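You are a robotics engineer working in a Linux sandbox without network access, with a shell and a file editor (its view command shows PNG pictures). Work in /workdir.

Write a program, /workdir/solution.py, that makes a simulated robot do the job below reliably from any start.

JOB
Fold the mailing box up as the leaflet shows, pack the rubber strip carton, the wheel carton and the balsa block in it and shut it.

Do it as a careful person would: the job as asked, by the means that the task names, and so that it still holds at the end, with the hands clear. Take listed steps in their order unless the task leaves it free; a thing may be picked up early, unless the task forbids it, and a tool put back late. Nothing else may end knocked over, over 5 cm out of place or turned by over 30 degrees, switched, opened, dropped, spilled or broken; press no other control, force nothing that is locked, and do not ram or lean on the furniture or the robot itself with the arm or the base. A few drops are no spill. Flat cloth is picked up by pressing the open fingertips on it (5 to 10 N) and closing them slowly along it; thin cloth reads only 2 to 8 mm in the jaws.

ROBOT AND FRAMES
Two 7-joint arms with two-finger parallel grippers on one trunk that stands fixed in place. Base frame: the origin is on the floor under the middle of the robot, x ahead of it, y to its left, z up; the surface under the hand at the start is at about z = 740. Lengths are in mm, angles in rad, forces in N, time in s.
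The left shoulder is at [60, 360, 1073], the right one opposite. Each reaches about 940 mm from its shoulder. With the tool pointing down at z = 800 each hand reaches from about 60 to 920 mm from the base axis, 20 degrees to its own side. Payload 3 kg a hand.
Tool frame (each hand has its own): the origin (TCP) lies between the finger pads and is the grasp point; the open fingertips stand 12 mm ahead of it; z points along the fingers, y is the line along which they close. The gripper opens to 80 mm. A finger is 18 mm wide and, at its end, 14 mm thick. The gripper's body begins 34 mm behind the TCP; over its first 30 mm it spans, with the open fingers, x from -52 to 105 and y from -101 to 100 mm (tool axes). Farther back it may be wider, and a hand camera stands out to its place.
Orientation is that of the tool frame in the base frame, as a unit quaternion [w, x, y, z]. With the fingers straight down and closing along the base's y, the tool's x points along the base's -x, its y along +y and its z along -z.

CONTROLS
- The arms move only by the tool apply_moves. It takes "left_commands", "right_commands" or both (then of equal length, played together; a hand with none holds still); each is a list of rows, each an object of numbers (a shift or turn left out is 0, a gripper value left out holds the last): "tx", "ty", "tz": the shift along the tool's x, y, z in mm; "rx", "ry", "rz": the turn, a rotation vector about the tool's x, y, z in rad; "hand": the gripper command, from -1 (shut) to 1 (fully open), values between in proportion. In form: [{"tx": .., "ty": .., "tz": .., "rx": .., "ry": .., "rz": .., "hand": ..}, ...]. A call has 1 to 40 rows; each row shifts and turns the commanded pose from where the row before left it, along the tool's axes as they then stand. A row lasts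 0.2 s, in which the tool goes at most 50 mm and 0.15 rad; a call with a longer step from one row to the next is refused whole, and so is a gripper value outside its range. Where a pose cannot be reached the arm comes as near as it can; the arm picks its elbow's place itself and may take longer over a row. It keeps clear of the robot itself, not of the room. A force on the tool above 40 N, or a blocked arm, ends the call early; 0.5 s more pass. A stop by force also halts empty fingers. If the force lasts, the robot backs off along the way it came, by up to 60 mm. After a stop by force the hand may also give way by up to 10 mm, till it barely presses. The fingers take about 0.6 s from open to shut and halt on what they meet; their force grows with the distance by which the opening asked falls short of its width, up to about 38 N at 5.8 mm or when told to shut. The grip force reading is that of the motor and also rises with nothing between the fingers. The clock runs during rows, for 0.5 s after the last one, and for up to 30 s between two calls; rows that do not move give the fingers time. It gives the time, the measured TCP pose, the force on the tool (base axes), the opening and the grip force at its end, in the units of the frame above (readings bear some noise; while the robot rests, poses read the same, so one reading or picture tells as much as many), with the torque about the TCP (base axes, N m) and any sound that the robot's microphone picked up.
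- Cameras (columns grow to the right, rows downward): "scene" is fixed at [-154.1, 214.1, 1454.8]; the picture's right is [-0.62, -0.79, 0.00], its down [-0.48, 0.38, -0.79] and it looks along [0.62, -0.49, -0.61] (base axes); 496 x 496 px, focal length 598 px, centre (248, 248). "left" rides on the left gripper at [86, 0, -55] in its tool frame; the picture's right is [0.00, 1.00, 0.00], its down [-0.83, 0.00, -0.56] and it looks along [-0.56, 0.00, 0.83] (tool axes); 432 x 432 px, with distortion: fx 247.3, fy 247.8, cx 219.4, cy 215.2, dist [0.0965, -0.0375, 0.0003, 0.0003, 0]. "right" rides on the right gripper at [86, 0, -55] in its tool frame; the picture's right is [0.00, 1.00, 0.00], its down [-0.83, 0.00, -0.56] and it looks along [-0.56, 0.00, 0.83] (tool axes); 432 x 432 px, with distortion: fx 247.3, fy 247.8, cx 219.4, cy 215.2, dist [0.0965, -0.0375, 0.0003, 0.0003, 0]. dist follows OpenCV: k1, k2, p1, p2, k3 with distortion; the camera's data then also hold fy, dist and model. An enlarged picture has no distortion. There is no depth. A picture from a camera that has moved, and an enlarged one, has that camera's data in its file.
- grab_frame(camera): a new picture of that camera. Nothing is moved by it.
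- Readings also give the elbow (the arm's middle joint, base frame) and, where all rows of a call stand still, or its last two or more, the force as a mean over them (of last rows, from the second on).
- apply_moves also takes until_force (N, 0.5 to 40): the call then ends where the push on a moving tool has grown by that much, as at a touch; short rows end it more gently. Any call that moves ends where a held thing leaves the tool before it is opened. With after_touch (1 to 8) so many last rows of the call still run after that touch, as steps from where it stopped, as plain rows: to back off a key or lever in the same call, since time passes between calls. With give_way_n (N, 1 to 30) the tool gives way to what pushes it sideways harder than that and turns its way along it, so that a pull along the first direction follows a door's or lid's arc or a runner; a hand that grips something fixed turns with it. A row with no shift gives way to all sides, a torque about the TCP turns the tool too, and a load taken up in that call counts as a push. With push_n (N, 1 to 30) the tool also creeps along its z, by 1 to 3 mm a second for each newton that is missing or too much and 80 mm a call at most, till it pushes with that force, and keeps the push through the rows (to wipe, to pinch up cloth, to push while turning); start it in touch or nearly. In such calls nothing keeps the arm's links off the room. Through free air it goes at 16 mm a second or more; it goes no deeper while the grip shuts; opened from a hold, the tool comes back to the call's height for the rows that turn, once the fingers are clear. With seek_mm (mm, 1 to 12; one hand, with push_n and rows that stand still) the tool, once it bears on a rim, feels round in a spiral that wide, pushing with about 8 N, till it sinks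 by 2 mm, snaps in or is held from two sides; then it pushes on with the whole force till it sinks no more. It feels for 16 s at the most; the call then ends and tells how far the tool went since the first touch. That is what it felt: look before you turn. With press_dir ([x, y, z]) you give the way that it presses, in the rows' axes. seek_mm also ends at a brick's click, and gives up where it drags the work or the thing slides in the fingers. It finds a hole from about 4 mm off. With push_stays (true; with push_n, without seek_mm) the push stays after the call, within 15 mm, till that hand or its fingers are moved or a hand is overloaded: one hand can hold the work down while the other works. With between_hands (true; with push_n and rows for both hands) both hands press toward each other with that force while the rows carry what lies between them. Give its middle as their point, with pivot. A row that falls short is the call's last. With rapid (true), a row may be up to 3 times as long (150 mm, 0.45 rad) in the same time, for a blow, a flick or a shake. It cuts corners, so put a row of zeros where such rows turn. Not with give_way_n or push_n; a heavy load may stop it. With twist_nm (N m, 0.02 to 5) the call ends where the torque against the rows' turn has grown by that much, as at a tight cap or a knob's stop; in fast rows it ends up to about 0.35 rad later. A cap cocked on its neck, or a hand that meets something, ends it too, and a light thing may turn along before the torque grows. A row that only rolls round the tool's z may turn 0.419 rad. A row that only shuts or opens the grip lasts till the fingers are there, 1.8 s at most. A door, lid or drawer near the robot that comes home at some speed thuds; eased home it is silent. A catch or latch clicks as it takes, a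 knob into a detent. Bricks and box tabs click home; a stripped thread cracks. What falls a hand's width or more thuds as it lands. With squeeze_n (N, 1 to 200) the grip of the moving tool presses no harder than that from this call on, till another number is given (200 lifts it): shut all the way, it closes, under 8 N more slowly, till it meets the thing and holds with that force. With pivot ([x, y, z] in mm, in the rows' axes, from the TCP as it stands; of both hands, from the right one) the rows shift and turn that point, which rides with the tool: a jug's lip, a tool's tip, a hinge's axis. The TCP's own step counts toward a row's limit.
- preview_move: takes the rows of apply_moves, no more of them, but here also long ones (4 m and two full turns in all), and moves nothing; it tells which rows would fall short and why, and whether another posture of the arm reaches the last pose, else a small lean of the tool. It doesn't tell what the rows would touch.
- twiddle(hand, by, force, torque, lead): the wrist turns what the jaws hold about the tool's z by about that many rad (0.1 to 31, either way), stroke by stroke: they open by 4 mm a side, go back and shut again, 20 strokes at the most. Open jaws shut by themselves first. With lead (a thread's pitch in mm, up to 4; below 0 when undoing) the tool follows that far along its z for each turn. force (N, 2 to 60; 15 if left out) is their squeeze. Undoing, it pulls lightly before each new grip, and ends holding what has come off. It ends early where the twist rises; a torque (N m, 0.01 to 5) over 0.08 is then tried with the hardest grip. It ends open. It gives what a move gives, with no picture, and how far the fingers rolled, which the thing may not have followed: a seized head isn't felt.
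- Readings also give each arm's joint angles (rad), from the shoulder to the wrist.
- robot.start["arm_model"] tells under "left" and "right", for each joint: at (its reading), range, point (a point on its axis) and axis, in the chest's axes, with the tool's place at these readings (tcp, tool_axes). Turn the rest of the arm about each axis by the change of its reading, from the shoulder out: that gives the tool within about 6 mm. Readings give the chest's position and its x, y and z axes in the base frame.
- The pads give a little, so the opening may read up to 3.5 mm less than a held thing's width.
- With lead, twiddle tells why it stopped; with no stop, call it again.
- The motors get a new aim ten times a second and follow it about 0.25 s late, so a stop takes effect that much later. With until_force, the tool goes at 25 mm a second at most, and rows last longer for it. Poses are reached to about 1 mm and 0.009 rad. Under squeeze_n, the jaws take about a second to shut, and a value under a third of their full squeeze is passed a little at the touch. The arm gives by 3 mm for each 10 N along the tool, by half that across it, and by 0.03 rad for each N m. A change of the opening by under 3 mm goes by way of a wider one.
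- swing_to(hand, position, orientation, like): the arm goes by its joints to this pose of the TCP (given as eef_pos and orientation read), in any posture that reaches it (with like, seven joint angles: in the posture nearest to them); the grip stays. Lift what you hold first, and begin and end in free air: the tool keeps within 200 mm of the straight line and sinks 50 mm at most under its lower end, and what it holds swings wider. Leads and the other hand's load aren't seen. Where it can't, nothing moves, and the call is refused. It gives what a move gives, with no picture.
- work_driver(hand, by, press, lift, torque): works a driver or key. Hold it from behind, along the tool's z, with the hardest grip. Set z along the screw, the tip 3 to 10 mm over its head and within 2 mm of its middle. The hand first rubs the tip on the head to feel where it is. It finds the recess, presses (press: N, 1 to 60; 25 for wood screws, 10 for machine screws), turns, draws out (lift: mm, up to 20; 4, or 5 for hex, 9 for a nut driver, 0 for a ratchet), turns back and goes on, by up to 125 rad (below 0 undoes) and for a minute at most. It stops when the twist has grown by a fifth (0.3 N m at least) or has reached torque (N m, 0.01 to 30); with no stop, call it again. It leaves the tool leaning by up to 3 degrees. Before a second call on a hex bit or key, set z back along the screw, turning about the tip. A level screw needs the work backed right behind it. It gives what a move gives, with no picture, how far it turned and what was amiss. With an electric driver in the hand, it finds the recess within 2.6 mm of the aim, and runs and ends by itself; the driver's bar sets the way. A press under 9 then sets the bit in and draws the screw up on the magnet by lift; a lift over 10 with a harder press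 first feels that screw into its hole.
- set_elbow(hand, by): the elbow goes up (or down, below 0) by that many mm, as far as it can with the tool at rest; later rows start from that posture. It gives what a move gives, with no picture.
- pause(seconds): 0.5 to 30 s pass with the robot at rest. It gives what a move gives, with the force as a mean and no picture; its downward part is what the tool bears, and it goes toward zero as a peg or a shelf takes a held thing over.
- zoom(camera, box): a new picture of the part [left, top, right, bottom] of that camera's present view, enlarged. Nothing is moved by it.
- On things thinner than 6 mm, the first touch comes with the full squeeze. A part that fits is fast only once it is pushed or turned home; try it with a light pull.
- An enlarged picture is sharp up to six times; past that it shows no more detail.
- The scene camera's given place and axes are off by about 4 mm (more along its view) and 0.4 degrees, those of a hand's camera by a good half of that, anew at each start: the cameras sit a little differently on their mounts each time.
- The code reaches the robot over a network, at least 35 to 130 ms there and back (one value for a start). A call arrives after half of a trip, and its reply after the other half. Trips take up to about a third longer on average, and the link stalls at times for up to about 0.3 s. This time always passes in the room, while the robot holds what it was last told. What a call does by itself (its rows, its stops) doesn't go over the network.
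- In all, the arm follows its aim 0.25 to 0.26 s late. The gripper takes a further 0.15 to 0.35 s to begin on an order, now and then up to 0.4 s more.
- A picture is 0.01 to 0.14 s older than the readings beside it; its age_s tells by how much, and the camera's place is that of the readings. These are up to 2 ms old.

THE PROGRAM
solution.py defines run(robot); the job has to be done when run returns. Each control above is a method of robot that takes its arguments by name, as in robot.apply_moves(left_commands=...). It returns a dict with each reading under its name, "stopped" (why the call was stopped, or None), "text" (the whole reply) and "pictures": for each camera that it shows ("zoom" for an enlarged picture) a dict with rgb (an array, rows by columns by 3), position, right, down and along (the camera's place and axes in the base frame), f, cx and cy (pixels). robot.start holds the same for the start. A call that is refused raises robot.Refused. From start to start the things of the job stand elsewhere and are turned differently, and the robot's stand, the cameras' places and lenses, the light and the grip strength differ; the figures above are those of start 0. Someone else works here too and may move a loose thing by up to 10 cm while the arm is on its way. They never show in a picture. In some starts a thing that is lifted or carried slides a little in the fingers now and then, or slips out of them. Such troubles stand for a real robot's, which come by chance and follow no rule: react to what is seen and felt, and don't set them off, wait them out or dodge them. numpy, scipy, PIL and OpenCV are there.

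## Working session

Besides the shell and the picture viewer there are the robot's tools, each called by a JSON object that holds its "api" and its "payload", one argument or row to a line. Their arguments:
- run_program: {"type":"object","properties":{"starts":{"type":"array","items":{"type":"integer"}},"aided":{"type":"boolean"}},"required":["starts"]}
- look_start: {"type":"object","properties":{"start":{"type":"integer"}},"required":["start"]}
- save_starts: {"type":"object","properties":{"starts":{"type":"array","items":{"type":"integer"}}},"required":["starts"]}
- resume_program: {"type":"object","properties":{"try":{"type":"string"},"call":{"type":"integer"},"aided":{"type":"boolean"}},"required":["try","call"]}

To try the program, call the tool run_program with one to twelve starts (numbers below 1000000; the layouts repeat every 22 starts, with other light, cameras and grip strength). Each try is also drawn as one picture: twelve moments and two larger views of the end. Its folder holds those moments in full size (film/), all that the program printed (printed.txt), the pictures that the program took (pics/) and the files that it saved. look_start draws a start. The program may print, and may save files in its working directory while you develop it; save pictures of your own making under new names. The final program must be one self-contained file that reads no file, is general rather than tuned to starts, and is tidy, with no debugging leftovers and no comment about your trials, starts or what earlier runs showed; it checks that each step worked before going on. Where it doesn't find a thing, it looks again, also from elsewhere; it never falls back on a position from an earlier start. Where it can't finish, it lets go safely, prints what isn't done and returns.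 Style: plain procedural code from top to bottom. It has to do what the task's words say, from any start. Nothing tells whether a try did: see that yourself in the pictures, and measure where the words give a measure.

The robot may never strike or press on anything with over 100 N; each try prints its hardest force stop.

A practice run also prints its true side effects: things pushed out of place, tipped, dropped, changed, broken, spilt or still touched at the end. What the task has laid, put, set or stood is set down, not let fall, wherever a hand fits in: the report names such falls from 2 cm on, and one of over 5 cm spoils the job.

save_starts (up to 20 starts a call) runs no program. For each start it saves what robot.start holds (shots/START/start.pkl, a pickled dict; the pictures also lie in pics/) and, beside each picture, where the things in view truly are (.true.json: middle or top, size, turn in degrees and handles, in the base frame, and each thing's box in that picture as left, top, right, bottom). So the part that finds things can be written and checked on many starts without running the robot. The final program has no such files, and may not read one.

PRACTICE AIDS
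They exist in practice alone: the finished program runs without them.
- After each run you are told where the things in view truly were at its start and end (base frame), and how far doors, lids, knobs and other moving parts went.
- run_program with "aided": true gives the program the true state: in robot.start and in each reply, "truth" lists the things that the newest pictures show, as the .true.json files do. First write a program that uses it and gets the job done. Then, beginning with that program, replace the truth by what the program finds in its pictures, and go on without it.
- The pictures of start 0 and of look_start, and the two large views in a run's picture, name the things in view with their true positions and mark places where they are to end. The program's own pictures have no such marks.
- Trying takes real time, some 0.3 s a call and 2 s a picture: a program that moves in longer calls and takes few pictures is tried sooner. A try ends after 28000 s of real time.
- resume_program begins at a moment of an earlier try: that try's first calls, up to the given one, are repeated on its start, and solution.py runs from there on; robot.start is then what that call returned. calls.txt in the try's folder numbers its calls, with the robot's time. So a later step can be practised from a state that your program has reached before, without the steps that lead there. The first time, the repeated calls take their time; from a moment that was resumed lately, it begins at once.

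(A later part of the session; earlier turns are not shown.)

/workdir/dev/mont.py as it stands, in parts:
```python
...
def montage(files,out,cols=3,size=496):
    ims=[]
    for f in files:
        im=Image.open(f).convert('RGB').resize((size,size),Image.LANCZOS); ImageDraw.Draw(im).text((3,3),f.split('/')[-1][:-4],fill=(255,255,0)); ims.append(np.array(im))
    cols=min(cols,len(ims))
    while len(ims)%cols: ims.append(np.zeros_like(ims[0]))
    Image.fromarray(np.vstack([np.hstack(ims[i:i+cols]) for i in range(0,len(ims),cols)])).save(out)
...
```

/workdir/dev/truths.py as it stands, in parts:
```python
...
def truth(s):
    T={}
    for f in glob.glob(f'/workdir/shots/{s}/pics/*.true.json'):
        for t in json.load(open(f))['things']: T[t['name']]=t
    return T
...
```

```bash
cd /workdir/dev; for f in e8 e12 e13 e17 e18 truths; do echo "## $f"; cat $f.py; done; echo '## pack'; tail -32 ../runs/035_start9/solution.py; echo; cat /tmp/v0.py
```

```text
## e8
def run(robot):
    init(robot); G['B']=(V(555,170,740),Rz(-5.6))
    RL=lean(90,25); RR=face(-90)
    swing('right',tipat(-160,-120,120,RR)); swing('left',W((0,200,330),Rx(-25)@face(90)))
    frame('left'); state()
    press('left',55,45,Ry(-14)@RL); state()
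    fold_up('right',V(-96.5,-50,0),V(-1,0,0),RR,45); rebox(); state()
    rise('left'); move(left=tipat(0,160,120,RL)); relocate('right',490,120,0); state()
    move(right=tipat(160,-55,80,RR),grip=0)
    press('left',-55,45,Ry(14)@RL); state()
    fold_up('right',V(96.5,-50,0),V(1,0,0),RR,45); rebox(); state()
    rise('left'); press('left',0,250,RL); rebox()
    for s,e in ((1,1),(-1,1),(-1,-1),(1,-1)): ear('right',s,e,RR); state()
    rise('left'); move(right=W((-60,-200,150),RR)); overview()
## e12
def run(robot):
    init(robot); G['B']=(V(490,165,740),Rz(0)); h='right'; X=-5
    L=95.5; P=lambda u,z,w=0,t=0,c=1: jaw(X,u,z,w,t,c)
    move(**{h:[P(L+6,1.4),P(L-4,1.4)]},step=2); st(h,'edge')
    e=-inbox(meas(h)[0])[1]-79-13.3-L; r=L+e-51.7
    A=[(0,0,0),(2,1,1),(5,2,1),(9,3,2),(16,5,4),(28,9,7),(42,13,10),(54,16,12)]
    E=[chain(*a,r) for a in A]; pen=[4,4,4,3.5,3,2.5,2,2]
    move(**{h:[P(p[0]-k,p[1]-0.5) for p,k in list(zip(E,pen))]},step=9)
    move(**{h:[P(E[6][0],E[6][1]-4),P(E[5][0],E[5][1]-5),P(L+2,E[4][1]),P(L+2,16)]},step=20)
    move(**{h:[P(p[0]-2,p[1]-11) for p in E[4:]]},step=14); st(h,'2nd'); ang()
    p=E[-1]; grip(h,44); st(h,'open'); ang()
    for a,t in (((77,20,10,34),4),((81,35,13,33),4),((83,52,16,32),0),((85,66,22,32),0),((86,76,30,32),-4)):
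        p=chain(*a); move(**{h:P(p[0],p[1],44,t)},step=8); st(h,a); ang()
    for u,z in ((-24,34),(-26,27),(-27,18),(-27,6)):
        move(**{h:P(u,z,44,0,0)},step=6); st(h,z); ang()
    r=move(**{h:P(-3,6,0,0,0)},grip=0,step=2,tail=3); st(h,'shut'); ang()
    grip(h,30); move(**{h:P(-18,60,30,0,0)}); ang('rest')
    move(**{h:P(-3,52,0,0,0)},grip=0,tail=3)
    for z in (42,52): move(**{h:P(-3,z,0,0,0)},step=2); st(h,z); ang()
    rise(h)
    move(right=W((-30,-230,150),face(180))); grip('left',45); rise('left',100); ang('free'); overview()
## e13
def rep(tag):
    T={t['name'].replace('mailing box ',''):t for t in G['last'].get('truth',[])}
    st('right',tag); print('     ',[T[k]['now'] for k in ('front wall','wall top','inner wall','right side') if k in T],G['r']['right_grasp_force'],inbox(T['mailing box']['centre']),T['mailing box']['tilt'])
def run(robot):
    init(robot); G['B']=(V(490,165,740),Rz(0)); h='right'; X=-5
    frame('right'); rep('start')
    P=lambda y,z,t=0: tipat(X,y,z,Rx(t)@face(180))
    move(**{h:P(-76,5.5)},squeeze_n=5,tail=4); rep('5N')
    move(**{h:P(-76,5.5)},squeeze_n=200,grip=0,tail=4); rep('200N')
    for t in (8,-4,8,-4): move(**{h:P(-76,5.5,t)},turn=0.06); rep(('tilt',t))
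    grip(h,30); rep('open')
## e17
def run(robot):
    init(robot); G['B']=(V(509,-62,740),Rz(1))
    RH=lean(90,25); RW=face(-90)
    r=rate([tipat(40,245,5,RH)],[edge_pose(V(-92,182,0),V(-1,0,0),RW,52,2)]+fold_path(V(-92,182,0),V(-1,0,0),RW,37.5,(90,150))); print(r)
    swing_like('left',tipat(25,240,110,RH),r['left']); swing_like('right',tipat(-160,150,110,RW),r['right'])
    press('left',25,240,RH,w=80); state(); frame('right')
    fold_up('right',V(-92,181,0),V(-1,0,0),RW,37.5); state()
    rise('left',100); move(right=tipat(0,-90,130,RW)); overview()
## e18
def rep(tag):
    T={t['name'].replace('mailing box ',''):t for t in G['last'].get('truth',[])}
    print(tag,G['B'][1].T@force('left'),' '.join(f"{SHORT[k]}={T[k]['now']:.0f}" for k in ('back wall','lid','left lid wing','right lid wing','lid flap') if k in T),inbox(T['mailing box']['centre']) if 'mailing box' in T else '',T.get('mailing box',{}).get('tilt'))
def run(robot):
    init(robot); G['B']=(V(511,-62,740),Rz(1))
    RH=lean(-90,25); R=face(90); h='left'
    r=rate([tipat(0,290,5,R),lid_pose(50,35,125,20),lid_pose(78,54,120,25)],[tipat(0,-76,52,RH)]); print(r)
    swing_like('right',tipat(0,-76,130,RH),r['right']); frame('right'); swing_like('left',tipat(0,295,110,R),r['left'])
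    press('right',0,-72,RH,f=20,z=48); state(); frame('scene')
    P=lambda y,z: tipat(0,y+9,z,R)
    move(left=[P(284,60),P(284,3.5)],grip=0); move(left=P(270.5,3.5),step=3); rep('touch')
    for g in ((4,8,12),(17,22),(27,32),(37,)):
        move(left=[P(124+145*C(a),3.5+145*S(a)) for a in g],step=12); rep(g)
    move(left=[P(262,80),P(282,45),P(284,6)],step=25); rep('rest')
    move(left=P(270,6),step=10); rep('under')
    for b,l,s,t in ((2,15,120,10),(14,19,120,18),(24,22,120,25),(35,25,120,25),(50,35,120,25),(62,43,120,25),(72,48,120,25),(78,54,120,25)):
        if b+l<65:
            g=b+l; p=V(79,1.5)+45*V(C(b),S(b))+148*V(C(g),S(g)); Q=lean(90,t)
            move(left=tipat(0,*(p+V(9*C(t),-9*S(t))-22*V(S(t),C(t))),Q),step=20)
        else: move(left=lid_pose(b,l,s,t),step=20)
        rep((b,l))
    state(); frame('right'); rise('right',15); move(right=tipat(0,-190,110,RH)); rep('free'); frame('scene')
    for b,l in ((80,60),(80,66),(80,75),(79,84),(78,90),(80,92),(85,91),(90,90),(90,92)):
        move(left=lid_pose(b,l,120,25),step=6); rep((b,l))
    wait(20); rep('held')
    for z in (3,6,10,20,60):
        move(left=lid_pose(90,90,120,25,push=-z),step=10); rep(z)
    wait(20); rep('later'); watch('right',(0,-60,50),90)
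## truths
import json,glob,pickle,numpy as np
def truth(s):
    T={}
    for f in glob.glob(f'/workdir/shots/{s}/pics/*.true.json'):
        for t in json.load(open(f))['things']: T[t['name']]=t
    return T
def start(s): return pickle.load(open(f'/workdir/shots/{s}/start.pkl','rb'))
## pack
    e=(inbox(meas(h)[0])-o)@u-(13.3*abs(R[:,1]@u)+9*abs(R[:,0]@u))-L; f=(G['B'][1].T@force(h))@u
    print('edge off by',round(e,1),'f',round(f,1),'dz',round(dz,1)); o=o+u*e
    move(**{h:[P(L*C(a)-5,L*S(a)+z0) for a in (0,4,8,14,20,26,33,40)]},step=6); st(h,'up'); ang()
    move(**{h:[P(L+4,L*S(32)),P(L+6,4)]},step=12)
    move(**{h:[P(L+4,z0),P(L-2,z0)]},step=3); ang('rest')
    o=o-u*3
    move(**{h:fold_path(o,u,R,L,[a for a in (14,20,26,32,40,48,58,70,82,95,110,122,134) if a<top-3]+[top])},step=10); st(h,'top'); ang()
    if stay: wait(stay)
    move(**{h:fold_path(o,u,R,L,[a for a in (115,90,65) if a<top])+[P(L*C(45)+5,L*S(45)),P(L*C(45)+5,80)]},step=30); ang('rest')
def run(robot):
    init(robot); frame('left'); rebox(); G['B']=(V(491,166,740),Rz(0)); h='right'
    swing('left',W((-40,330,260),face(90)))
    for name,c,yaw,wd,ht,to in (('rubber',(435,-99),-69,45,28,(-33,32)),('wheel',(573,-171),136,45,26,(42,32)),('balsa',(554,-86),169,35,25,(0,-32))):
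        az=(yaw-90)%180+90
        R=face(az); P=lambda z:(V(*c,740+z+TIP),R)
        move(right=[P(110)],grip=70); move(right=P(9)); grip(h,0); st(h,name); move(right=P(80))
        Q=lambda z: tipat(*to,z,face(180))
        move(right=[Q(80),Q(18)]); move(right=Q(9),step=2,until_force=4); st(h,'set'); grip(h,wd+8); move(right=Q(90))
    move(right=tipat(-96.5,-40,90,face(-90)),grip=30); move(right=tipat(-96.5,-40,23,face(-90))); grip(h,0)
    carry(h,-1,-40,face(-90),500,20,0); grip(h,30); rise(h,80)
    G['B']=(V(500,20,740),Rz(0))
    swing('left',tipat(-140,235,100,face(90))); frame('left'); ang()
    RH=lean(-90,25)
    move(right=tipat(55,165,110,Ry(-10)@RH),grip=0); press(h,55,165,Ry(-10)@RH); state()
    fold_up('left',V(-92,235,0),V(-1,0,0),face(90),37.5); state()
    move(left=tipat(0,320,90,face(90)))
    rise(h); press(h,-20,165,RH)
    fold_up('left',V(-20,272,0),V(0,1,0),face(90),38); state()
    move(left=tipat(140,235,90,face(90)))
    rise(h); press(h,-45,165,Ry(10)@RH)
    fold_up('left',V(92,235,0),V(1,0,0),face(90),37.5); state()
    rise(h,100); move(right=W((0,-150,200),face(-90))); overview()

import sys; sys.path.insert(0,'/workdir/dev')
from truths import *
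import cv2
exec(open('/workdir/dev/lib0.py').read())
def feats(p):
    L=np.log(cv2.GaussianBlur(p['rgb'].astype(np.float32),(0,0),0.7)+8)
    return np.dstack([L[...,0]-L[...,2],L[...,1]-(L[...,0]+L[...,2])/2,L.mean(2)])
np.set_printoptions(precision=2)
for s in range(22):
    T=truth(s); r=start(s); b=T['mailing box']; G['B']=(V(*b['centre'][:2],740),Rz(b['yaw']))
    for c in ('right',):
        p=r['pictures'][c]; F=feats(p)
        def at(P):
            u,v=np.round(project(p,P)).astype(int)
            return F[v-1:v+2,u-1:u+2].mean((0,1)) if 2<u<430 and 2<v<280 else None
        bl=T['balsa block']['centre']
        print(s,c,'blank',at(W((20,-150,3))),'table',at(W((20,-195,0))),'balsa',at(V(bl[0],bl[1],765)))
ims=[]
xs,ys=np.meshgrid(np.arange(1100,150,-3.),np.arange(650,-800,-3.),indexing='ij'); P=np.dstack([xs,ys,0*xs+740])
for s in (3,17,4):
    row=[]
    for c in ('left','right','scene'):
        p=start(s)['pictures'][c]; uv=project(p,P).astype(np.float32); z=(P-p['position'])@p['along']
        lat=np.linalg.norm(P-p['position'],axis=2); uv[z<0.6*lat]=-9
        row.append(cv2.remap(p['rgb'],uv[...,0],uv[...,1],cv2.INTER_LINEAR))
    ims.append(np.hstack(row))
cv2.imwrite('/tmp/a.png',np.vstack(ims)[...,::-1])
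```

View /workdir/start0/pics/000_scene.png

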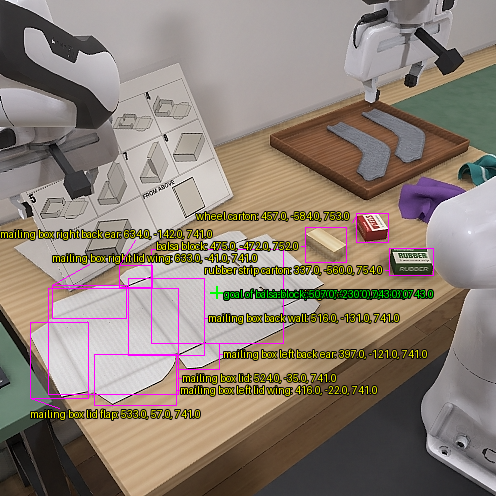

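```bash
cd /workdir; cat runs/040_start9/printed.txt | cut -c1-160 | head -70; ls runs/040_start9 runs/040_start9/*/ | head -40; cat shots/9/pics/*scene.true.json | head -c 3000
```

```text
{'score': 56, 'gap': 27, 'margin': np.float64(0.66), 'sw': (35, 35), 'left': array([-0.7,  0.9,  0.8,  2.3, -0.7,  0.2, -1. ]), 'right': array([ 0.2,  0.9,  0.8
swing left 0.4 took 2.0 None 0.01
swing right 0.0 took 2.5 None 0.04
press l p=[ 25.9 245.6  17.3] F=[-6.3  1.3 25.4] w=80.0 
  #  t 491.5 swivel [34, 33] gap 75
edge off -2.0 f 5.5 z 1.1
up r p=[-134.4  181.    27.9] F=[-5.5 -1.  -1.6] w=0.3 
     LS=89 RS=89 LBE=81 RBE=80 WT=86 IW=93 LW=34 RW=86 FL=86 box [ 2. -0.  2.] yaw 1.0 tilt 0
    rest LS=89 RS=89 LBE=81 RBE=80 WT=86 IW=93 LW=19 RW=86 FL=86 box [ 2. -0.  2.] yaw 1.0 tilt 0
  gap 17
top r p=[-82.2 181.2  31.7] F=[-0.8 -3.2  4.3] w=0.3 
     LS=89 RS=89 LBE=81 RBE=80 WT=86 IW=93 LW=143 RW=86 FL=86 box [ 2. -0.  1.] yaw 1.0 tilt 0
  gap 15
158 r p=[-78.8 181.1  26.3] F=[-0.1  0.1  3.9] w=0.3 
[('left lid wing', 155.2), ('right lid wing', 86.5)]
  gap 21
[('left lid wing', 92.8), ('right lid wing', 86.5)]
  gap 17
  gap 13
168 r p=[-78.1 181.1  21.2] F=[-2.6  0.   2.2] w=0.3 
[('left lid wing', 166.1), ('right lid wing', 86.5)]
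  gap 22
[('left lid wing', 99.8), ('right lid wing', 86.5)]
    rest LS=89 RS=89 LBE=81 RBE=79 WT=86 IW=93 LW=100 RW=86 FL=86 box [ 2. -0.  2.] yaw 1.0 tilt 0
  #  t 543.1 swivel [34, 36] gap 44
16 things
     LS=89 RS=89 LBE=81 RBE=79 WT=86 IW=93 LW=100 FL=86 box [0. 0. 1.] yaw 1.0 tilt 0
runs/040_start9:
calls.txt
film
film.png
pics
printed.txt
solution.py

runs/040_start9/film/:
00_227s.png
01_240s.png
02_253s.png
03_280s.png
04_314s.png
05_348s.png
06_417s.png
07_442s.png
08_473s.png
09_499s.png
10_526s.png
11_548s.png

runs/040_start9/pics/:
248_left.json
248_left.png
256_right.json
256_right.png
281_left.json
281_left.png
{"time_s": 0.0, "things": [{"name": "mailing box", "centre": [555.0, 170.0, 741.0], "size": [193.0, 158.0, 3.0], "yaw": -6.0, "tilt": 0, "foot_top_z": [740.0, 743.0], "box": [137, 251, 262, 337]}, {"name": "rubber strip carton", "centre": [435.0, -98.0, 754.0], "size": [70.0, 45.0, 28.0], "yaw": -69.0, "tilt": 0, "foot_top_z": [740.0, 768.0], "box": [283, 201, 306, 230]}, {"name": "mailing box inside", "top": [555.0, 172.0, 743.0], "size": [166.0, 121.0], "yaw": -6.0}, {"name": "wheel carton", "centre": [573.0, -171.0, 753.0], "size": [55.0, 45.0, 26.0], "yaw": 136.0, "tilt": 0, "foot_top_z": [740.0, 766.0], "box": [234, 174, 260, 199]}, {"name": "balsa block", "centre": [555.0, -82.0, 752.0], "size": [75.0, 35.0, 25.0], "yaw": 163.0, "tilt": 0, "foot_top_z": [740.0, 765.0], "box": [225, 196, 260, 224]}, {"name": "mailing box back wall", "centre": [565.0, 271.0, 741.0], "moves": "turns", "axis": [1.0, -0.1, 0.0], "pivot": [562.0, 249.0, 741.0], "now": -0.0, "shut_open": [90.0, 0.0], "box": [123, 302, 227, 356]}, {"name": "mailing box lid", "centre": [574.0, 367.0, 741.0], "moves": "turns", "axis": [1.0, -0.1, 0.0], "pivot": [567.0, 294.0, 741.0],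 "now": 0.0, "shut_open": [90.0, 0.0], "box": [74, 320, 214, 429]}, {"name": "mailing box right back ear", "centre": [683.0, 259.0, 741.0], "handles": [[681.0, 278.0, 741.0]], "moves": "turns", "axis": [1.0, -0.1, 0.0], "pivot": [681.0, 233.0, 741.0], "now": 0.0, "shut_open": [90.0, 0.0], "box": [108, 294, 137, 321]}, {"name": "mailing box right lid wing", "centre": [683.0, 359.0, 741.0], "handles": [[696.0, 368.0, 741.0]], "moves": "turns", "axis": [-0.1, -1.0, 0.0], "pivot": [666.0, 358.0, 741.0], "now": 0.0, "shut_open": [90.0, 0.0], "box": [65, 322, 124, 381]}, {"name": "mailing box left back ear", "centre": [446.0, 283.0, 741.0], "handles": [[457.0, 301.0, 741.0]], "moves": "turns", "axis": [1.0, -0.1, 0.0], "pivot": [443.0, 257.0, 741.0], "now": 0.0, "shut_open": [90.0, 0.0], "box": [217, 336, 249, 364]}, {"name": "mailing box left lid wing", "centre": [466.0, 381.0, 741.0], "handles": [[455.0, 392.0, 741.0]], "moves": "turns", "axis": [0.1, 1.0, 0.0], "pivot": [483.0, 377.0, 741.0], "now": 0.0, "shut_open": [90.0, 0.0], "box": [173, 358, 221, 426]}, {"name": "polishing cloth", "centre": [443.0, -361.0, 754.0], "corners": [[332.0, -288.0, 755.0], [353.0, -390.0, 744.0], [566.0, -416.0, 756.0], [502.0, -273.0, 741.0]], "top_z": 784.0, "own_corners": [[332.0, -288.0, 755.0], [358.0, -375.0, 741.0], [558.0, -382.0, 741.0], [502.0, -273.0, 741.0]], "lies_open": 0.38, "box": [273, 136, 354, 180]}, {"name": "mailing box lid flap", "centre": [583.0, 459.0, 741.0], "handles": [[585.0, 470.0, 741.0]], "moves": "turns", "axis": [1.0, -0.1, 0.0], "pivot": [582.0, 441.0, 741.0], "now": 0.0, "shut_open": [90.0, 0.0], "box": [68, 385, 167, 445]}, {"name": "mailing box right side", "centre": [673.0, 158.0, 741.0], "moves": "turns", "axis": [-0.1, -1.0, 0.0], "pivot": [651.0, 160.0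, 741.0], "now": 0.0, "shut_open":
```

```bash
cd /workdir; ls runs/0[23]*/pics | grep -v json | tr '\n' ' ' | cut -c1-2500; cat dev/mont.py
```

```text
runs/020_start9/pics: 000_left.png 000_right.png 000_scene.png  runs/021_start11/pics: 000_left.png 000_right.png 000_scene.png  runs/021_start9/pics: 000_left.png 000_right.png 000_scene.png  runs/022_start9/pics: 000_left.png 000_right.png 000_scene.png 004_left.png 082_left.png  runs/023_start9/pics: 000_left.png 000_right.png 000_scene.png 004_left.png 077_left.png  runs/024_start9/pics: 078_left.png 079_left.png 109_left.png  runs/025_start9/pics: 079_left.png 080_left.png 117_left.png  runs/026_start9/pics: 096_right.png  runs/027_start9/pics: 112_right.png  runs/028_start9/pics: 119_left.png  runs/029_start9/pics: 113_right.png 114_zoom.png 115_zoom.png 116_left.png 117_zoom.png  runs/030_start9/pics: 114_right.png  runs/031_start9/pics: 115_left.png  runs/032_start9/pics: 121_left.png  runs/033_start9/pics: 120_left.png  runs/034_start9/pics: 110_right.png  runs/035_start9/pics: 122_left.png 123_left.png  runs/036_start9/pics: 161_right.png 170_left.png  runs/037_start9/pics: 171_left.png 218_left.png  runs/038_start9/pics: 172_left.png 247_left.png  runs/039_start9/pics: 172_left.png 179_left.png 253_zoom.png 
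import sys, glob, numpy as np
from PIL import Image, ImageDraw
def montage(files,out,cols=3,size=496):
    ims=[]
    for f in files:
        im=Image.open(f).convert('RGB').resize((size,size),Image.LANCZOS); ImageDraw.Draw(im).text((3,3),f.split('/')[-1][:-4],fill=(255,255,0)); ims.append(np.array(im))
    cols=min(cols,len(ims))
    while len(ims)%cols: ims.append(np.zeros_like(ims[0]))
    Image.fromarray(np.vstack([np.hstack(ims[i:i+cols]) for i in range(0,len(ims),cols)])).save(out)
if __name__=='__main__':
    run=sys.argv[1]
    d=sorted(glob.glob('/workdir/runs/*'))[-1] if run=='l' else glob.glob(f'/workdir/runs/{int(run):03d}_*')[0]
    cols=int(sys.argv[2]); size=int(sys.argv[3])
    files=[f for f in sorted(glob.glob(d+'/pics/*.png')) if not f.split('/')[-1].startswith('000')]
    if len(sys.argv)>4: files=eval('files'+sys.argv[4]) if sys.argv[4][0]=='[' else [files[int(i)] for i in sys.argv[4].split(',')]
    print(d,len(files)); montage(files,'/tmp/a.png',cols,size)
```

```bash
cd /workdir/dev; python -c "
from mont import *
R='/workdir/runs/'
montage([R+'023_start9/pics/004_left.png',R+'023_start9/pics/077_left.png',R+'024_start9/pics/109_left.png',R+'035_start9/pics/123_left.png',R+'036_start9/pics/170_left.png',R+'040_start9/pics/281_left.png'],'/tmp/a.png',3,600)"; cat /workdir/runs/040_start9/pics/281_left.json
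```

```text
{"position": [503.8, 231.8, 1109.8], "right": [0.9998, 0.0189, 0.0048], "down": [0.0103, -0.7177, 0.6963], "along": [0.0166, -0.6962, -0.7177], "f": 247.3, "cx": 219.4, "cy": 215.2, "fy": 247.8, "dist": [0.0965, -0.0375, 0.0003, 0.0003, 0], "model": "radial", "age_s": 0.023}
```

View /tmp/a.png

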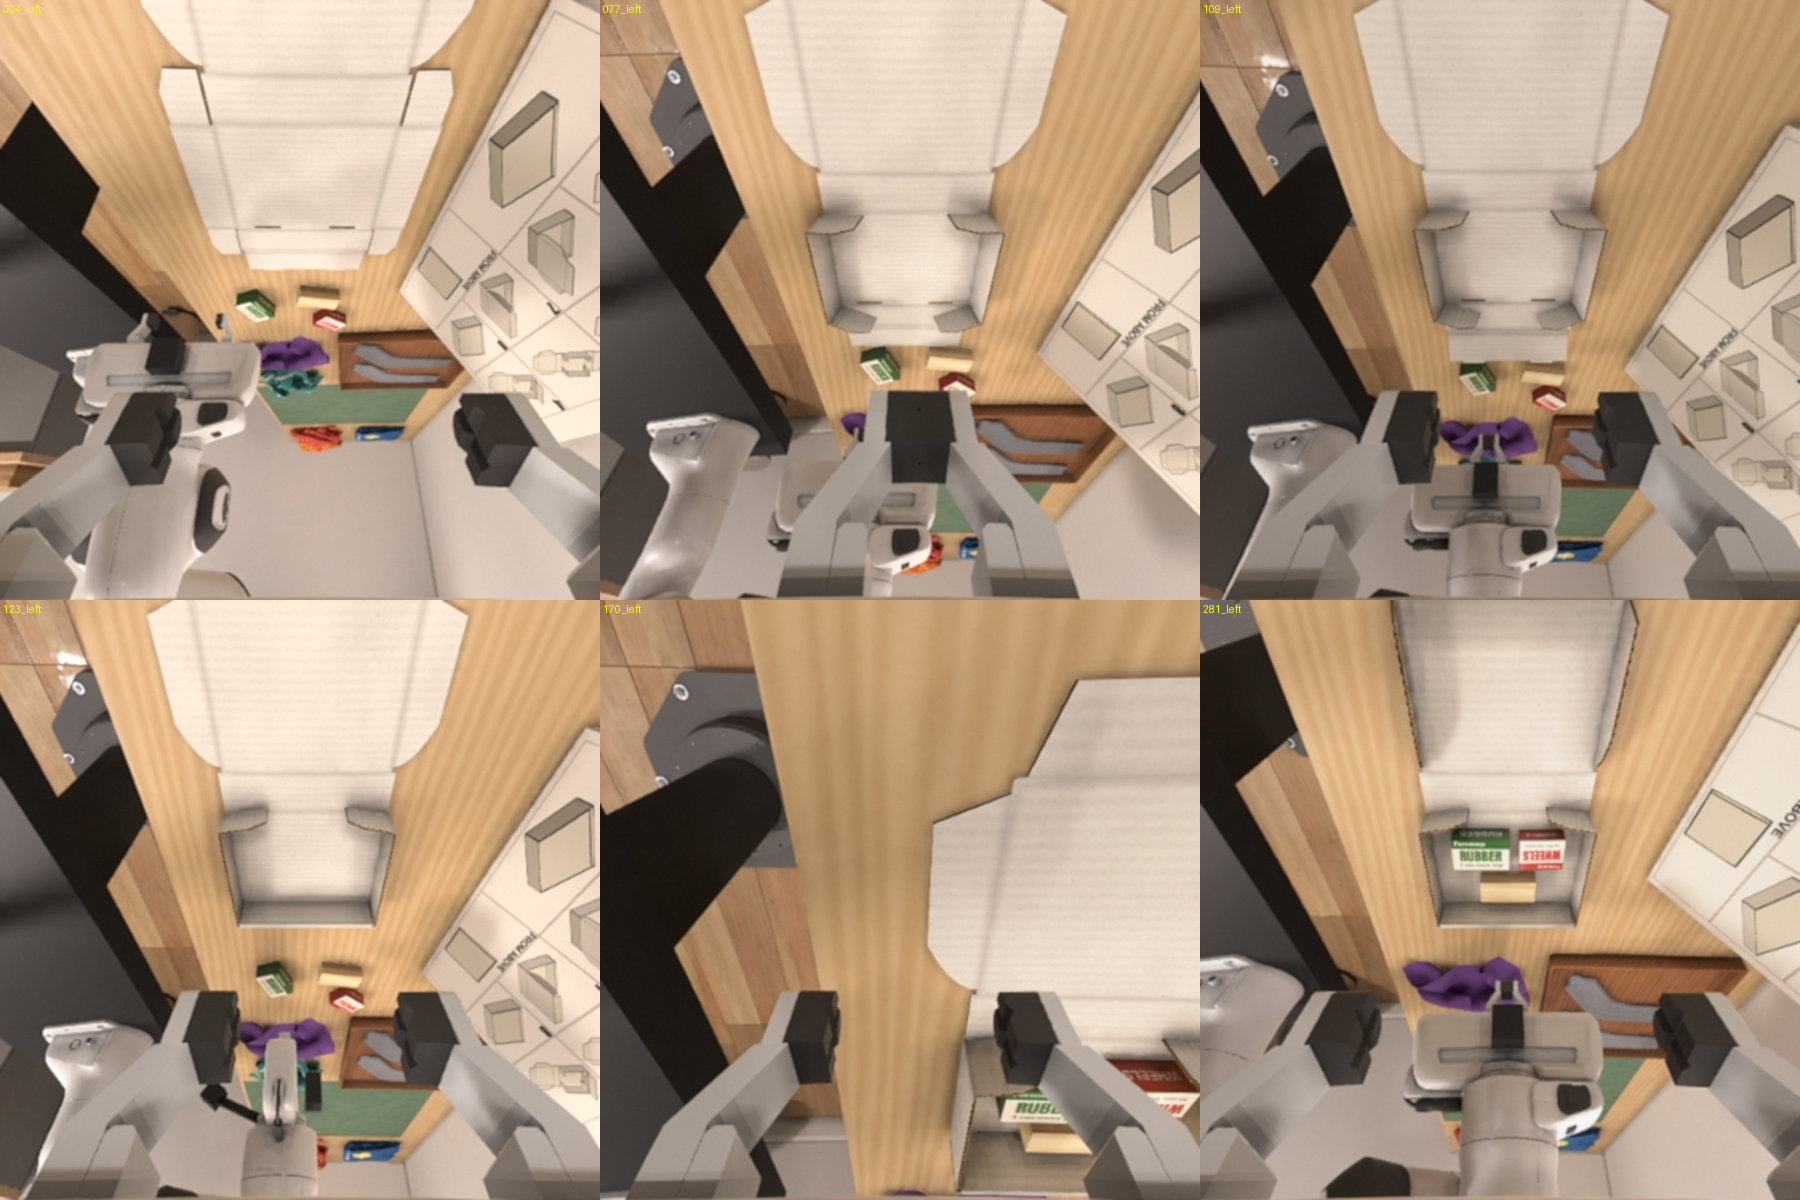

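```bash
cd /workdir; for r in 023 024 025; do echo "== $r"; cut -c1-130 runs/${r}_start9/printed.txt | grep -v '^  gap' | head -48; done; tail -22 runs/024_start9/solution.py; python - <<'E'
import sys; sys.path.insert(0,'dev')
from truths import *
for s in (0,9,17):
    T=truth(s); print(s,[ (k,T[k].get('centre'),T[k].get('size'),T[k].get('yaw'),T[k].get('tilt')) for k in T if 'mailing' not in k])
E
```

```text
== 023
swing right 0.1 took 2.6 None [ 0. -0. -0.  0.  0. -0. -0.]
swing left 0.0 took 3.7 None [-0.  0.  0.  0. -0. -0.  0.]
  #  t 6.3 swivel [46, 42] gap 282
press l p=[53.4 51.6 17.5] F=[-4.2  4.2 21.9] w=0.0 
  #  t 11.7 swivel [31, 42] gap 113
edge r p=[-154.8  -49.7   12.2] F=[-8.7 -2.   4. ] w=0.1 
edge off by -0.0 f 8.7
up r p=[-144.6  -51.4   33.4] F=[-9.3 -5.8 -0.4] w=0.1 
     LS=27 box [4.  0.4 1. ] yaw -5.0 tilt 0
    rest LS=8 box [4.  0.4 1. ] yaw -5.0 tilt 0
top r p=[-83.9 -49.5  38.4] F=[0.2 0.1 5.2] w=0.1 
     LS=132 box [ 4.1 -0.6  1. ] yaw -4.0 tilt 0
    rest LS=76 box [ 4.1 -0.6  1. ] yaw -4.0 tilt 0
  #  t 31.6 swivel [31, 45] gap 44
pinch r p=[-99.7  -0.3  30.6] F=[1.2 1.5 1.7] w=2.6 
     LS=90 box [-3.  -0.2  1. ] yaw -4.0 tilt 0
    moved LS=90 box [-1. -1.  2.] yaw 0.0 tilt 0
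    let go LS=77 box [-1. -1.  1.] yaw 0.0 tilt 0
  #  t 43.0 swivel [41, 45] gap 169
press l p=[-51.6  50.3  17.7] F=[-1.8 -1.4 25.4] w=0.0 
  #  t 49.8 swivel [36, 49] gap 117
edge r p=[153.3 -50.8  12.4] F=[ 6.3  1.1 -0.5] w=0.1 
edge off by -1.5 f 6.3
up r p=[143.2 -54.2  36.2] F=[10.5 -3.6  1.1] w=0.1 
     LS=76 RS=32 box [-3. -2.  1.] yaw -1.0 tilt 0
    rest LS=76 RS=11 box [-3. -2.  1.] yaw -1.0 tilt 0
top r p=[ 80.5 -49.6  39.8] F=[0.4 0.1 5.7] w=0.1 
     LS=76 RS=135 RFE=-1 RBE=-1 box [-4. -2.  1.] yaw -2.0 tilt 0
    rest LS=76 RS=78 RFE=-1 RBE=-1 box [-4. -2.  1.] yaw -2.0 tilt 0
  #  t 68.7 swivel [36, 49] gap 100
press l p=[  1.1 256.4  17.4] F=[-4.2  1.6 27.3] w=0.0 
  short: ['right hand out of reach, approached as far as the arm can: row 6 (row 6: the arm is stretched; short by 9.0 mm and 0.0 
ear r p=[67.2 60.8 44.8] F=[-0.1  1.5  0.1] w=0.1 
     LS=76 RS=80 RFE=-1 RBE=141 BW=-1 box [0. 0. 2.] yaw -2.0 tilt 0
    rest LS=76 RS=76 RFE=-1 RBE=80 box [0. 0. 2.] yaw -2.0 tilt 0
  #  t 85.2 swivel [37, 42] gap 115
ear r p=[-68.4  60.3  43. ] F=[0.2 1.2 1.5] w=0.1 
     LS=79 RS=76 LBE=142 RBE=80 box [0. 0. 2.] yaw -2.0 tilt 0
    rest LS=74 RS=76 LBE=81 RBE=80 box [0. 0. 2.] yaw -2.0 tilt 0
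  #  t 95.5 swivel [37, 38] gap 84
ear r p=[-67.5 -61.2  43.5] F=[-0.2  0.6 -0.5] w=0.1 
     LS=78 LFE=141 LBE=81 box [0. 0. 1.] yaw -2.0 tilt 0
    rest LS=73 LFE=80 LBE=81 box [0. 0. 2.] yaw -2.0 tilt 0
  #  t 106.4 swivel [37, 28] gap 278
ear r p=[ 67.5 -61.   44.4] F=[-0.9 -0.6  0.5] w=0.1 
     RS=80 LFE=80 RFE=142 RBE=80 box [-1. -0.  1.] yaw -2.0 tilt 0
    rest RS=75 LFE=80 RFE=81 box [-1. -0.  1.] yaw -2.0 tilt 0
  #  t 116.8 swivel [37, 35] gap 291
== 024
pinch l p=[-105.8   32.8   35.2] F=[ 0.7 -0.5  1.9] w=2.8 
     LS=90 RS=75 LFE=80 LBE=81 RBE=80 box [-2.5 -0.3  1. ] yaw -2.0 tilt 0
    moved LS=90 RS=75 LFE=80 LBE=81 RBE=80 box [-2.  0.  2.] yaw 0.0 tilt 0
down l p=[-98.   32.9  35.1] F=[-3.9  1.1 25. ] w=2.8 
     LS=90 RS=75 LFE=80 LBE=81 RBE=80 box [-2.  0.  1.] yaw 0.0 tilt 0
edge r p=[ -48.1 -186.    12.4] F=[ -0.1 -11.5   4.9] w=0.0 
edge off by 1.0
up r p=[ -48.5 -168.7   59.6] F=[ 1.3 -7.2  2.1] w=0.0 
     LS=90 LFE=80 RFE=81 LBE=81 RBE=80 FW=14 WT=19 IW=14 box [-1.  1.  1.] yaw 0.0 tilt 0
 l p=[-97.7  33.9  34.5] F=[-4.6  6.2 21.5] w=2.8 
    rest LS=90 LFE=80 RFE=81 LBE=81 RBE=80 WT=3 IW=-1 box [-1.  1.  1.] yaw 0.0 tilt 0
  stopped: stopped in row 5 (right hand): the force on the tool passed its limit at 40 N (the readings are from after the stop); t
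edge r p=[ -47.9 -187.7   12.6] F=[ 0.3 -0.2  1.6] w=13.6 
50 r p=[ -50.1 -146.7   76.2] F=[ 0.9 -3.6  0.3] w=0.0 
     LS=89 LFE=81 RFE=81 LBE=81 RBE=80 FW=20 WT=39 IW=14 box [-1.  2.  1.] yaw 0.0 tilt 0
90 r p=[-10.8 -88.2  96.6] F=[-4.6 -4.   3.8] w=0.8 
     LS=89 RS=75 LFE=86 RFE=80 LBE=81 RBE=80 FW=51 WT=47 IW=12 box [ 6. 20.  2.] yaw 10.0 tilt 0
-55 r p=[  4.7 -63.8  94.1] F=[-0.6  0.4 -0.6] w=0.1 
     LS=90 RS=75 LFE=83 RFE=80 LBE=81 RBE=79 FW=24 WT=20 IW=-1 box [0. 1. 1.] yaw 0.0 tilt 0
  #  t 145.3 swivel [15, 35] gap 46
-12 r p=[ 24.  -47.3  70.5] F=[ 0.1  0.4 -0.4] w=0.1 
     LS=90 RS=75 LFE=83 RFE=80 LBE=81 RBE=79 FW=24 WT=20 IW=-1 box [0. 1. 2.] yaw 0.0 tilt 0
  #  t 146.7 swivel [15, 36] gap 32
28 r p=[ 23.8 -42.9  49.4] F=[-0.2 -0.2  0.7] w=0.1 
     LS=90 RS=75 LFE=83 RFE=80 LBE=81 RBE=79 FW=24 WT=20 IW=-1 box [-1.  1.  2.] yaw 0.0 tilt 0
  #  t 147.9 swivel [15, 36] gap 25
60 r p=[ 25.1 -49.1  33.8] F=[-0.6 -0.3 -0.2] w=0.1 
     LS=90 RS=75 LFE=83 RFE=80 LBE=81 RBE=79 FW=24 WT=20 IW=-1 box [-1.  1.  2.] yaw 0.0 tilt 0
  #  t 148.8 swivel [15, 36] gap 29
90 r p=[ 24.  -64.6  28.3] F=[-0.3 -0.2  0.4] w=0.1 
     LS=90 RS=75 LFE=83 RFE=80 LBE=81 RBE=79 FW=24 WT=20 IW=-1 box [-1.  1.  1.] yaw 0.0 tilt 0
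  #  t 149.8 swivel [15, 36] gap 41
5 r p=[ 24.8 -67.8  28.3] F=[ 0.3 -0.8  0. ] w=0.1 
     LS=90 RS=75 LFE=83 RFE=80 LBE=81 RBE=79 FW=24 WT=20 IW=-1 box [-1.  1.  2.] yaw 0.0 tilt 0
8 r p=[ 25.1 -70.8  28.2] F=[-0.1 -0.4  0.1] w=0.1 
     LS=90 RS=75 LFE=83 RFE=80 LBE=81 RBE=79 FW=24 WT=20 IW=-1 box [-1.  1.  2.] yaw 0.0 tilt 0
    rest LS=90 RS=75 LFE=83 RFE=80 LBE=81 RBE=79 FW=24 WT=20 IW=-1 box [0. 1. 1.] yaw 0.0 tilt 0
    free LS=77 RS=75 LFE=80 RFE=80 LBE=81 RBE=79 FW=24 WT=20 IW=-1 box [-1.  1.  2.] yaw 0.0 tilt 0
16 things
     LS=77 RS=75 LFE=80 RFE=80 LBE=81 RBE=79 FW=24 WT=20 IW=-1 box [0. 0. 2.] yaw 0.0 tilt 0
== 025
swing left 0.2 took 2.1 None [ 0. -0.  0.  0.  0. -0. -0.]
pinch l p=[-104.4   49.9   32.8] F=[-0.   0.5  0.6] w=3.1 
     LS=90 RS=75 LFE=80 LBE=81 RBE=80 box [-1.5 -0.3  2. ] yaw -2.0 tilt 0
    moved LS=90 RS=75 LFE=80 LBE=81 RBE=80 box [-1.  0.  2.] yaw 0.0 tilt 0
down l p=[-97.1  49.6  32.6] F=[-1.9  1.5 21.8] w=3.1 
     LS=90 RS=75 LFE=80 LBE=81 RBE=80 box [-1. -1.  1.] yaw 0.0 tilt 0
  #  t 130.0 swivel [34, 21] gap 232
  stopped: stopped in row 6 (right hand): the force on the tool passed its limit at 40 N (the readings are from after the stop); t
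edge r p=[  -3.2 -194.4   12.2] F=[-0.6 -3.6  3.5] w=13.0 
edge off by 7.1000000000000085
up r p=[  -5.2 -170.3   71.5] F=[ 0.6  0.3 -0.1] w=0.0 
     LS=90 LFE=80 RFE=81 LBE=81 RBE=80 FW=1 box [ 0. -1.  2.] yaw 0.0 tilt 0
 l p=[-96.9  49.5  32.7] F=[-0.2 -1.  -0.9] w=3.1 
up r p=[  -5.1 -125.3  103.3] F=[ 0.3 -0.2  0.7] w=0.0 
     LS=90 LFE=80 RFE=81 LBE=81 RBE=80 FW=1 box [ 0. -1.  1.] yaw 0.0 tilt 0
 l p=[-96.9  49.5  32.7] F=[-0.4 -0.1 -0.9] w=3.1 
    rest LS=90 LFE=80 RFE=81 LBE=81 RBE=80 FW=1 box [ 0. -1.  2.] yaw 0.0 tilt 0
2nd r p=[  -5.6 -126.4   85.5] F=[0.3 0.2 0.5] w=0.0 
     LS=90 RS=75 LFE=80 RFE=81 LBE=81 RBE=80 FW=1 box [ 0. -1.  2.] yaw 0.0 tilt 0
open r p=[  -5.6 -126.5   85.6] F=[-0.8 -0.5 -0.1] w=39.8 
     LS=90 RS=75 LFE=80 RFE=81 LBE=81 RBE=80 FW=1 box [ 0. -1.  1.] yaw 0.0 tilt 0
(80, 22, 14) r p=[  -5.8 -104.2   85.5] F=[-0.5  0.4  1.2] w=39.8 
     LS=90 RS=75 LFE=80 RFE=81 LBE=81 RBE=80 FW=1 box [ 0. -1.  2.] yaw 0.0 tilt 0
(90, 25, 16) r p=[ -6.4 -89.7  81. ] F=[-0.6 -0.1 -0.1] w=39.8 
     LS=90 RS=75 LFE=80 RFE=81 LBE=81 RBE=80 FW=1 box [ 0. -1.  2.] yaw 0.0 tilt 0
(90, 36, 24) r p=[ -5.7 -81.5  73.1] F=[ 0.  -0.4  0.1] w=39.8 
     LS=90 RS=75 LFE=80 RFE=81 LBE=81 RBE=80 FW=1 box [ 0. -1.  1.] yaw 0.0 tilt 0
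(90, 48, 34) r p=[ -5.3 -76.1  61.6] F=[-0.3  0.6 -0.4] w=39.8 
     LS=90 RS=75 LFE=80 RFE=81 LBE=81 RBE=80 FW=1 box [ 0. -1.  2.] yaw 0.0 tilt 0
(90, 58, 40) r p=[ -6.2 -76.6  52.7] F=[-0.5  0.4  0.4] w=39.8 
     LS=90 RS=75 LFE=80 RFE=81 LBE=81 RBE=80 FW=1 box [ 0. -1.  1.] yaw 0.0 tilt 0
  #  t 151.8 swivel [34, 24] gap 39
36 r p=[ -5.9 -72.8  45.9] F=[-0.9 -0.5 -0.4] w=39.8 
     LS=90 RS=75 LFE=80 RFE=81 LBE=81 RBE=80 FW=1 box [ 0. -1.  2.] yaw 0.0 tilt 0
28 r p=[ -6.2 -71.9  38.3] F=[-0.1 -0.1 -1.1] w=39.8 
     LS=90 RS=75 LFE=80 RFE=81 LBE=81 RBE=80 FW=1 box [ 0. -1.  1.] yaw 0.0 tilt 0
20 r p=[ -5.7 -71.8  30.2] F=[-0.1 -1.  -0.4] w=39.8 
     LS=90 RS=75 LFE=80 RFE=81 LBE=81 RBE=80 FW=1 box [ 0. -1.  1.] yaw 0.0 tilt 0
30 r p=[ -5.9 -67.2  30.9] F=[ 0.1 -0.2 -0.2] w=29.7 
     LS=90 RS=75 LFE=80 RFE=81 LBE=81 RBE=80 FW=1 box [ 0. -1.  1.] yaw 0.0 tilt 0
20 r p=[ -6.4 -71.   30.7] F=[ 0.7  0.2 -0.1] w=19.7 
     LS=90 RS=75 LFE=80 RFE=81 LBE=81 RBE=80 FW=1 box [ 0. -1.  1.] yaw 0.0 tilt 0
10 r p=[ -5.6 -76.6  30.7] F=[-0.2  0.3  0.1] w=10.0 
     LS=90 RS=75 LFE=80 RFE=81 LBE=81 RBE=80 FW=1 box [ 0. -1.  1.] yaw 0.0 tilt 0
shut r p=[ -5.6 -76.6  30.7] F=[-1.1  0.9 -0.2] w=0.0 
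     LS=90 RS=75 LFE=80 RFE=81 LBE=81 RBE=80 FW=1 box [ 0. -1.  1.] yaw 0.0 tilt 0
t: 160.3
left_eef_pos: [393.0, 214.4, 772.7]
    init(robot); frame('left'); rebox()
    RH=lean(90,15); RR=face(-90); h='right'
    take_wall('left',-1,30,RH); ang()
    carry('left',-1,30,RH,490,165,0)
    move(left=tipat(-96.5,30,16.5,RH),step=2.5); st('left','down'); ang()
    o=V(-50,-79,0); u=V(0,-1,0); L=97
    P=lambda uu,z: edge_pose(o,u,RR,uu,z)
    move(**{h:[P(L+8,70),P(L+8,4)]},grip=0)
    move(**{h:[P(L+7,-1),P(L-4,-1)]},step=2); st(h,'edge')
    e=(inbox(meas(h)[0])-o)@u-9-L; print('edge off by',e); L+=e
    move(**{h:[P(L*C(a)-7.5,L*S(a)-1) for a in (0,2,5,10,15,20,25,30)]},step=7); st(h,'up'); ang(); st('left')
    move(**{h:[P(L+2,L*S(30)),P(L+6,4)]},step=15); ang('rest')
    move(**{h:[P(L+4,-0.5),P(L-4,-0.5)]},step=3.5); st(h,'edge')
    Q=lambda a:edge_pose(o+V(np.interp(a,[50,90],[0,40]),0,0),u,RR,L*C(a)-np.interp(a,[0,35,60,90],[5,6,4,0]),max(-0.5,L*S(a)-np.interp(a,[0,4,35,60,90],[0,7,8,12,13])))
    move(**{h:[Q(a) for a in (4,10,20,30,40,50)]},step=12); st(h,'50'); ang()
    move(**{h:[Q(a) for a in (60,75,90)]},step=15); st(h,'90'); ang()
    for A in (((-75,37,-5),(-55,38,5)),((-35,39,15),(-12,39,25)),((10,23,25),(28,25,25)),((45,28,25),(60,30,25)),((75,30,25),(90,30,25))):
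        move(**{h:[roll_pose(x,RR,psi,r) for psi,r,x in A]},step=10); st(h,A[-1][0]); ang(); state()
    for push in (5,8):
        move(**{h:roll_pose(25,RR,90,30,push)},step=2); st(h,push); ang()
    move(**{h:[roll_pose(25,RR,90,30,-8),tipat(25,-45,90,RR)]},step=15); ang('rest')
    move(right=W((-30,-230,150),RR)); grip('left',45); rise('left',100); ang('free'); overview()
0 [('rubber strip carton', [337.0, -560.0, 754.0], [70.0, 45.0, 28.0], -128.0, 0), ('wheel carton', [457.0, -584.0, 753.0], [55.0, 45.0, 26.0], -27.0, 0), ('balsa block', [475.0, -472.0, 752.0], [75.0, 35.0, 25.0], -179.0, 0), ('tail fin', [692.0, 164.0, 770.0], [3.0, 35.0, 51.0], -90.0, 2), ('thumb nut', [625.0, 172.0, 751.0], [20.0, 20.0, 13.0], 90.0, 0), ('propeller unit', [561.0, 200.0, 771.0], [96.0, 48.0, 22.0], -90.0, 0), ('wing strut', [687.0, 200.0, 775.0], [3.0, 23.0, 60.0], -90.0, 0)]
9 [('rubber strip carton', [435.0, -98.0, 754.0], [70.0, 45.0, 28.0], -69.0, 0), ('wheel carton', [573.0, -171.0, 753.0], [55.0, 45.0, 26.0], 136.0, 0), ('balsa block', [555.0, -82.0, 752.0], [75.0, 35.0, 25.0], 163.0, 0), ('polishing cloth', [443.0, -361.0, 754.0], None, None, None), ('box leaflet', [827.0, 112.0, 873.0], [420.0, 193.0, 265.0], -97.0, 0)]
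17 [('rubber strip carton', [898.0, 109.0, 754.0], [70.0, 45.0, 28.0], 123.0, 0), ('wheel carton', [690.0, -63.0, 753.0], [55.0, 45.0, 26.0], -153.0, 0), ('balsa block', [818.0, -98.0, 752.0], [75.0, 35.0, 25.0], -44.0, 0)]
```

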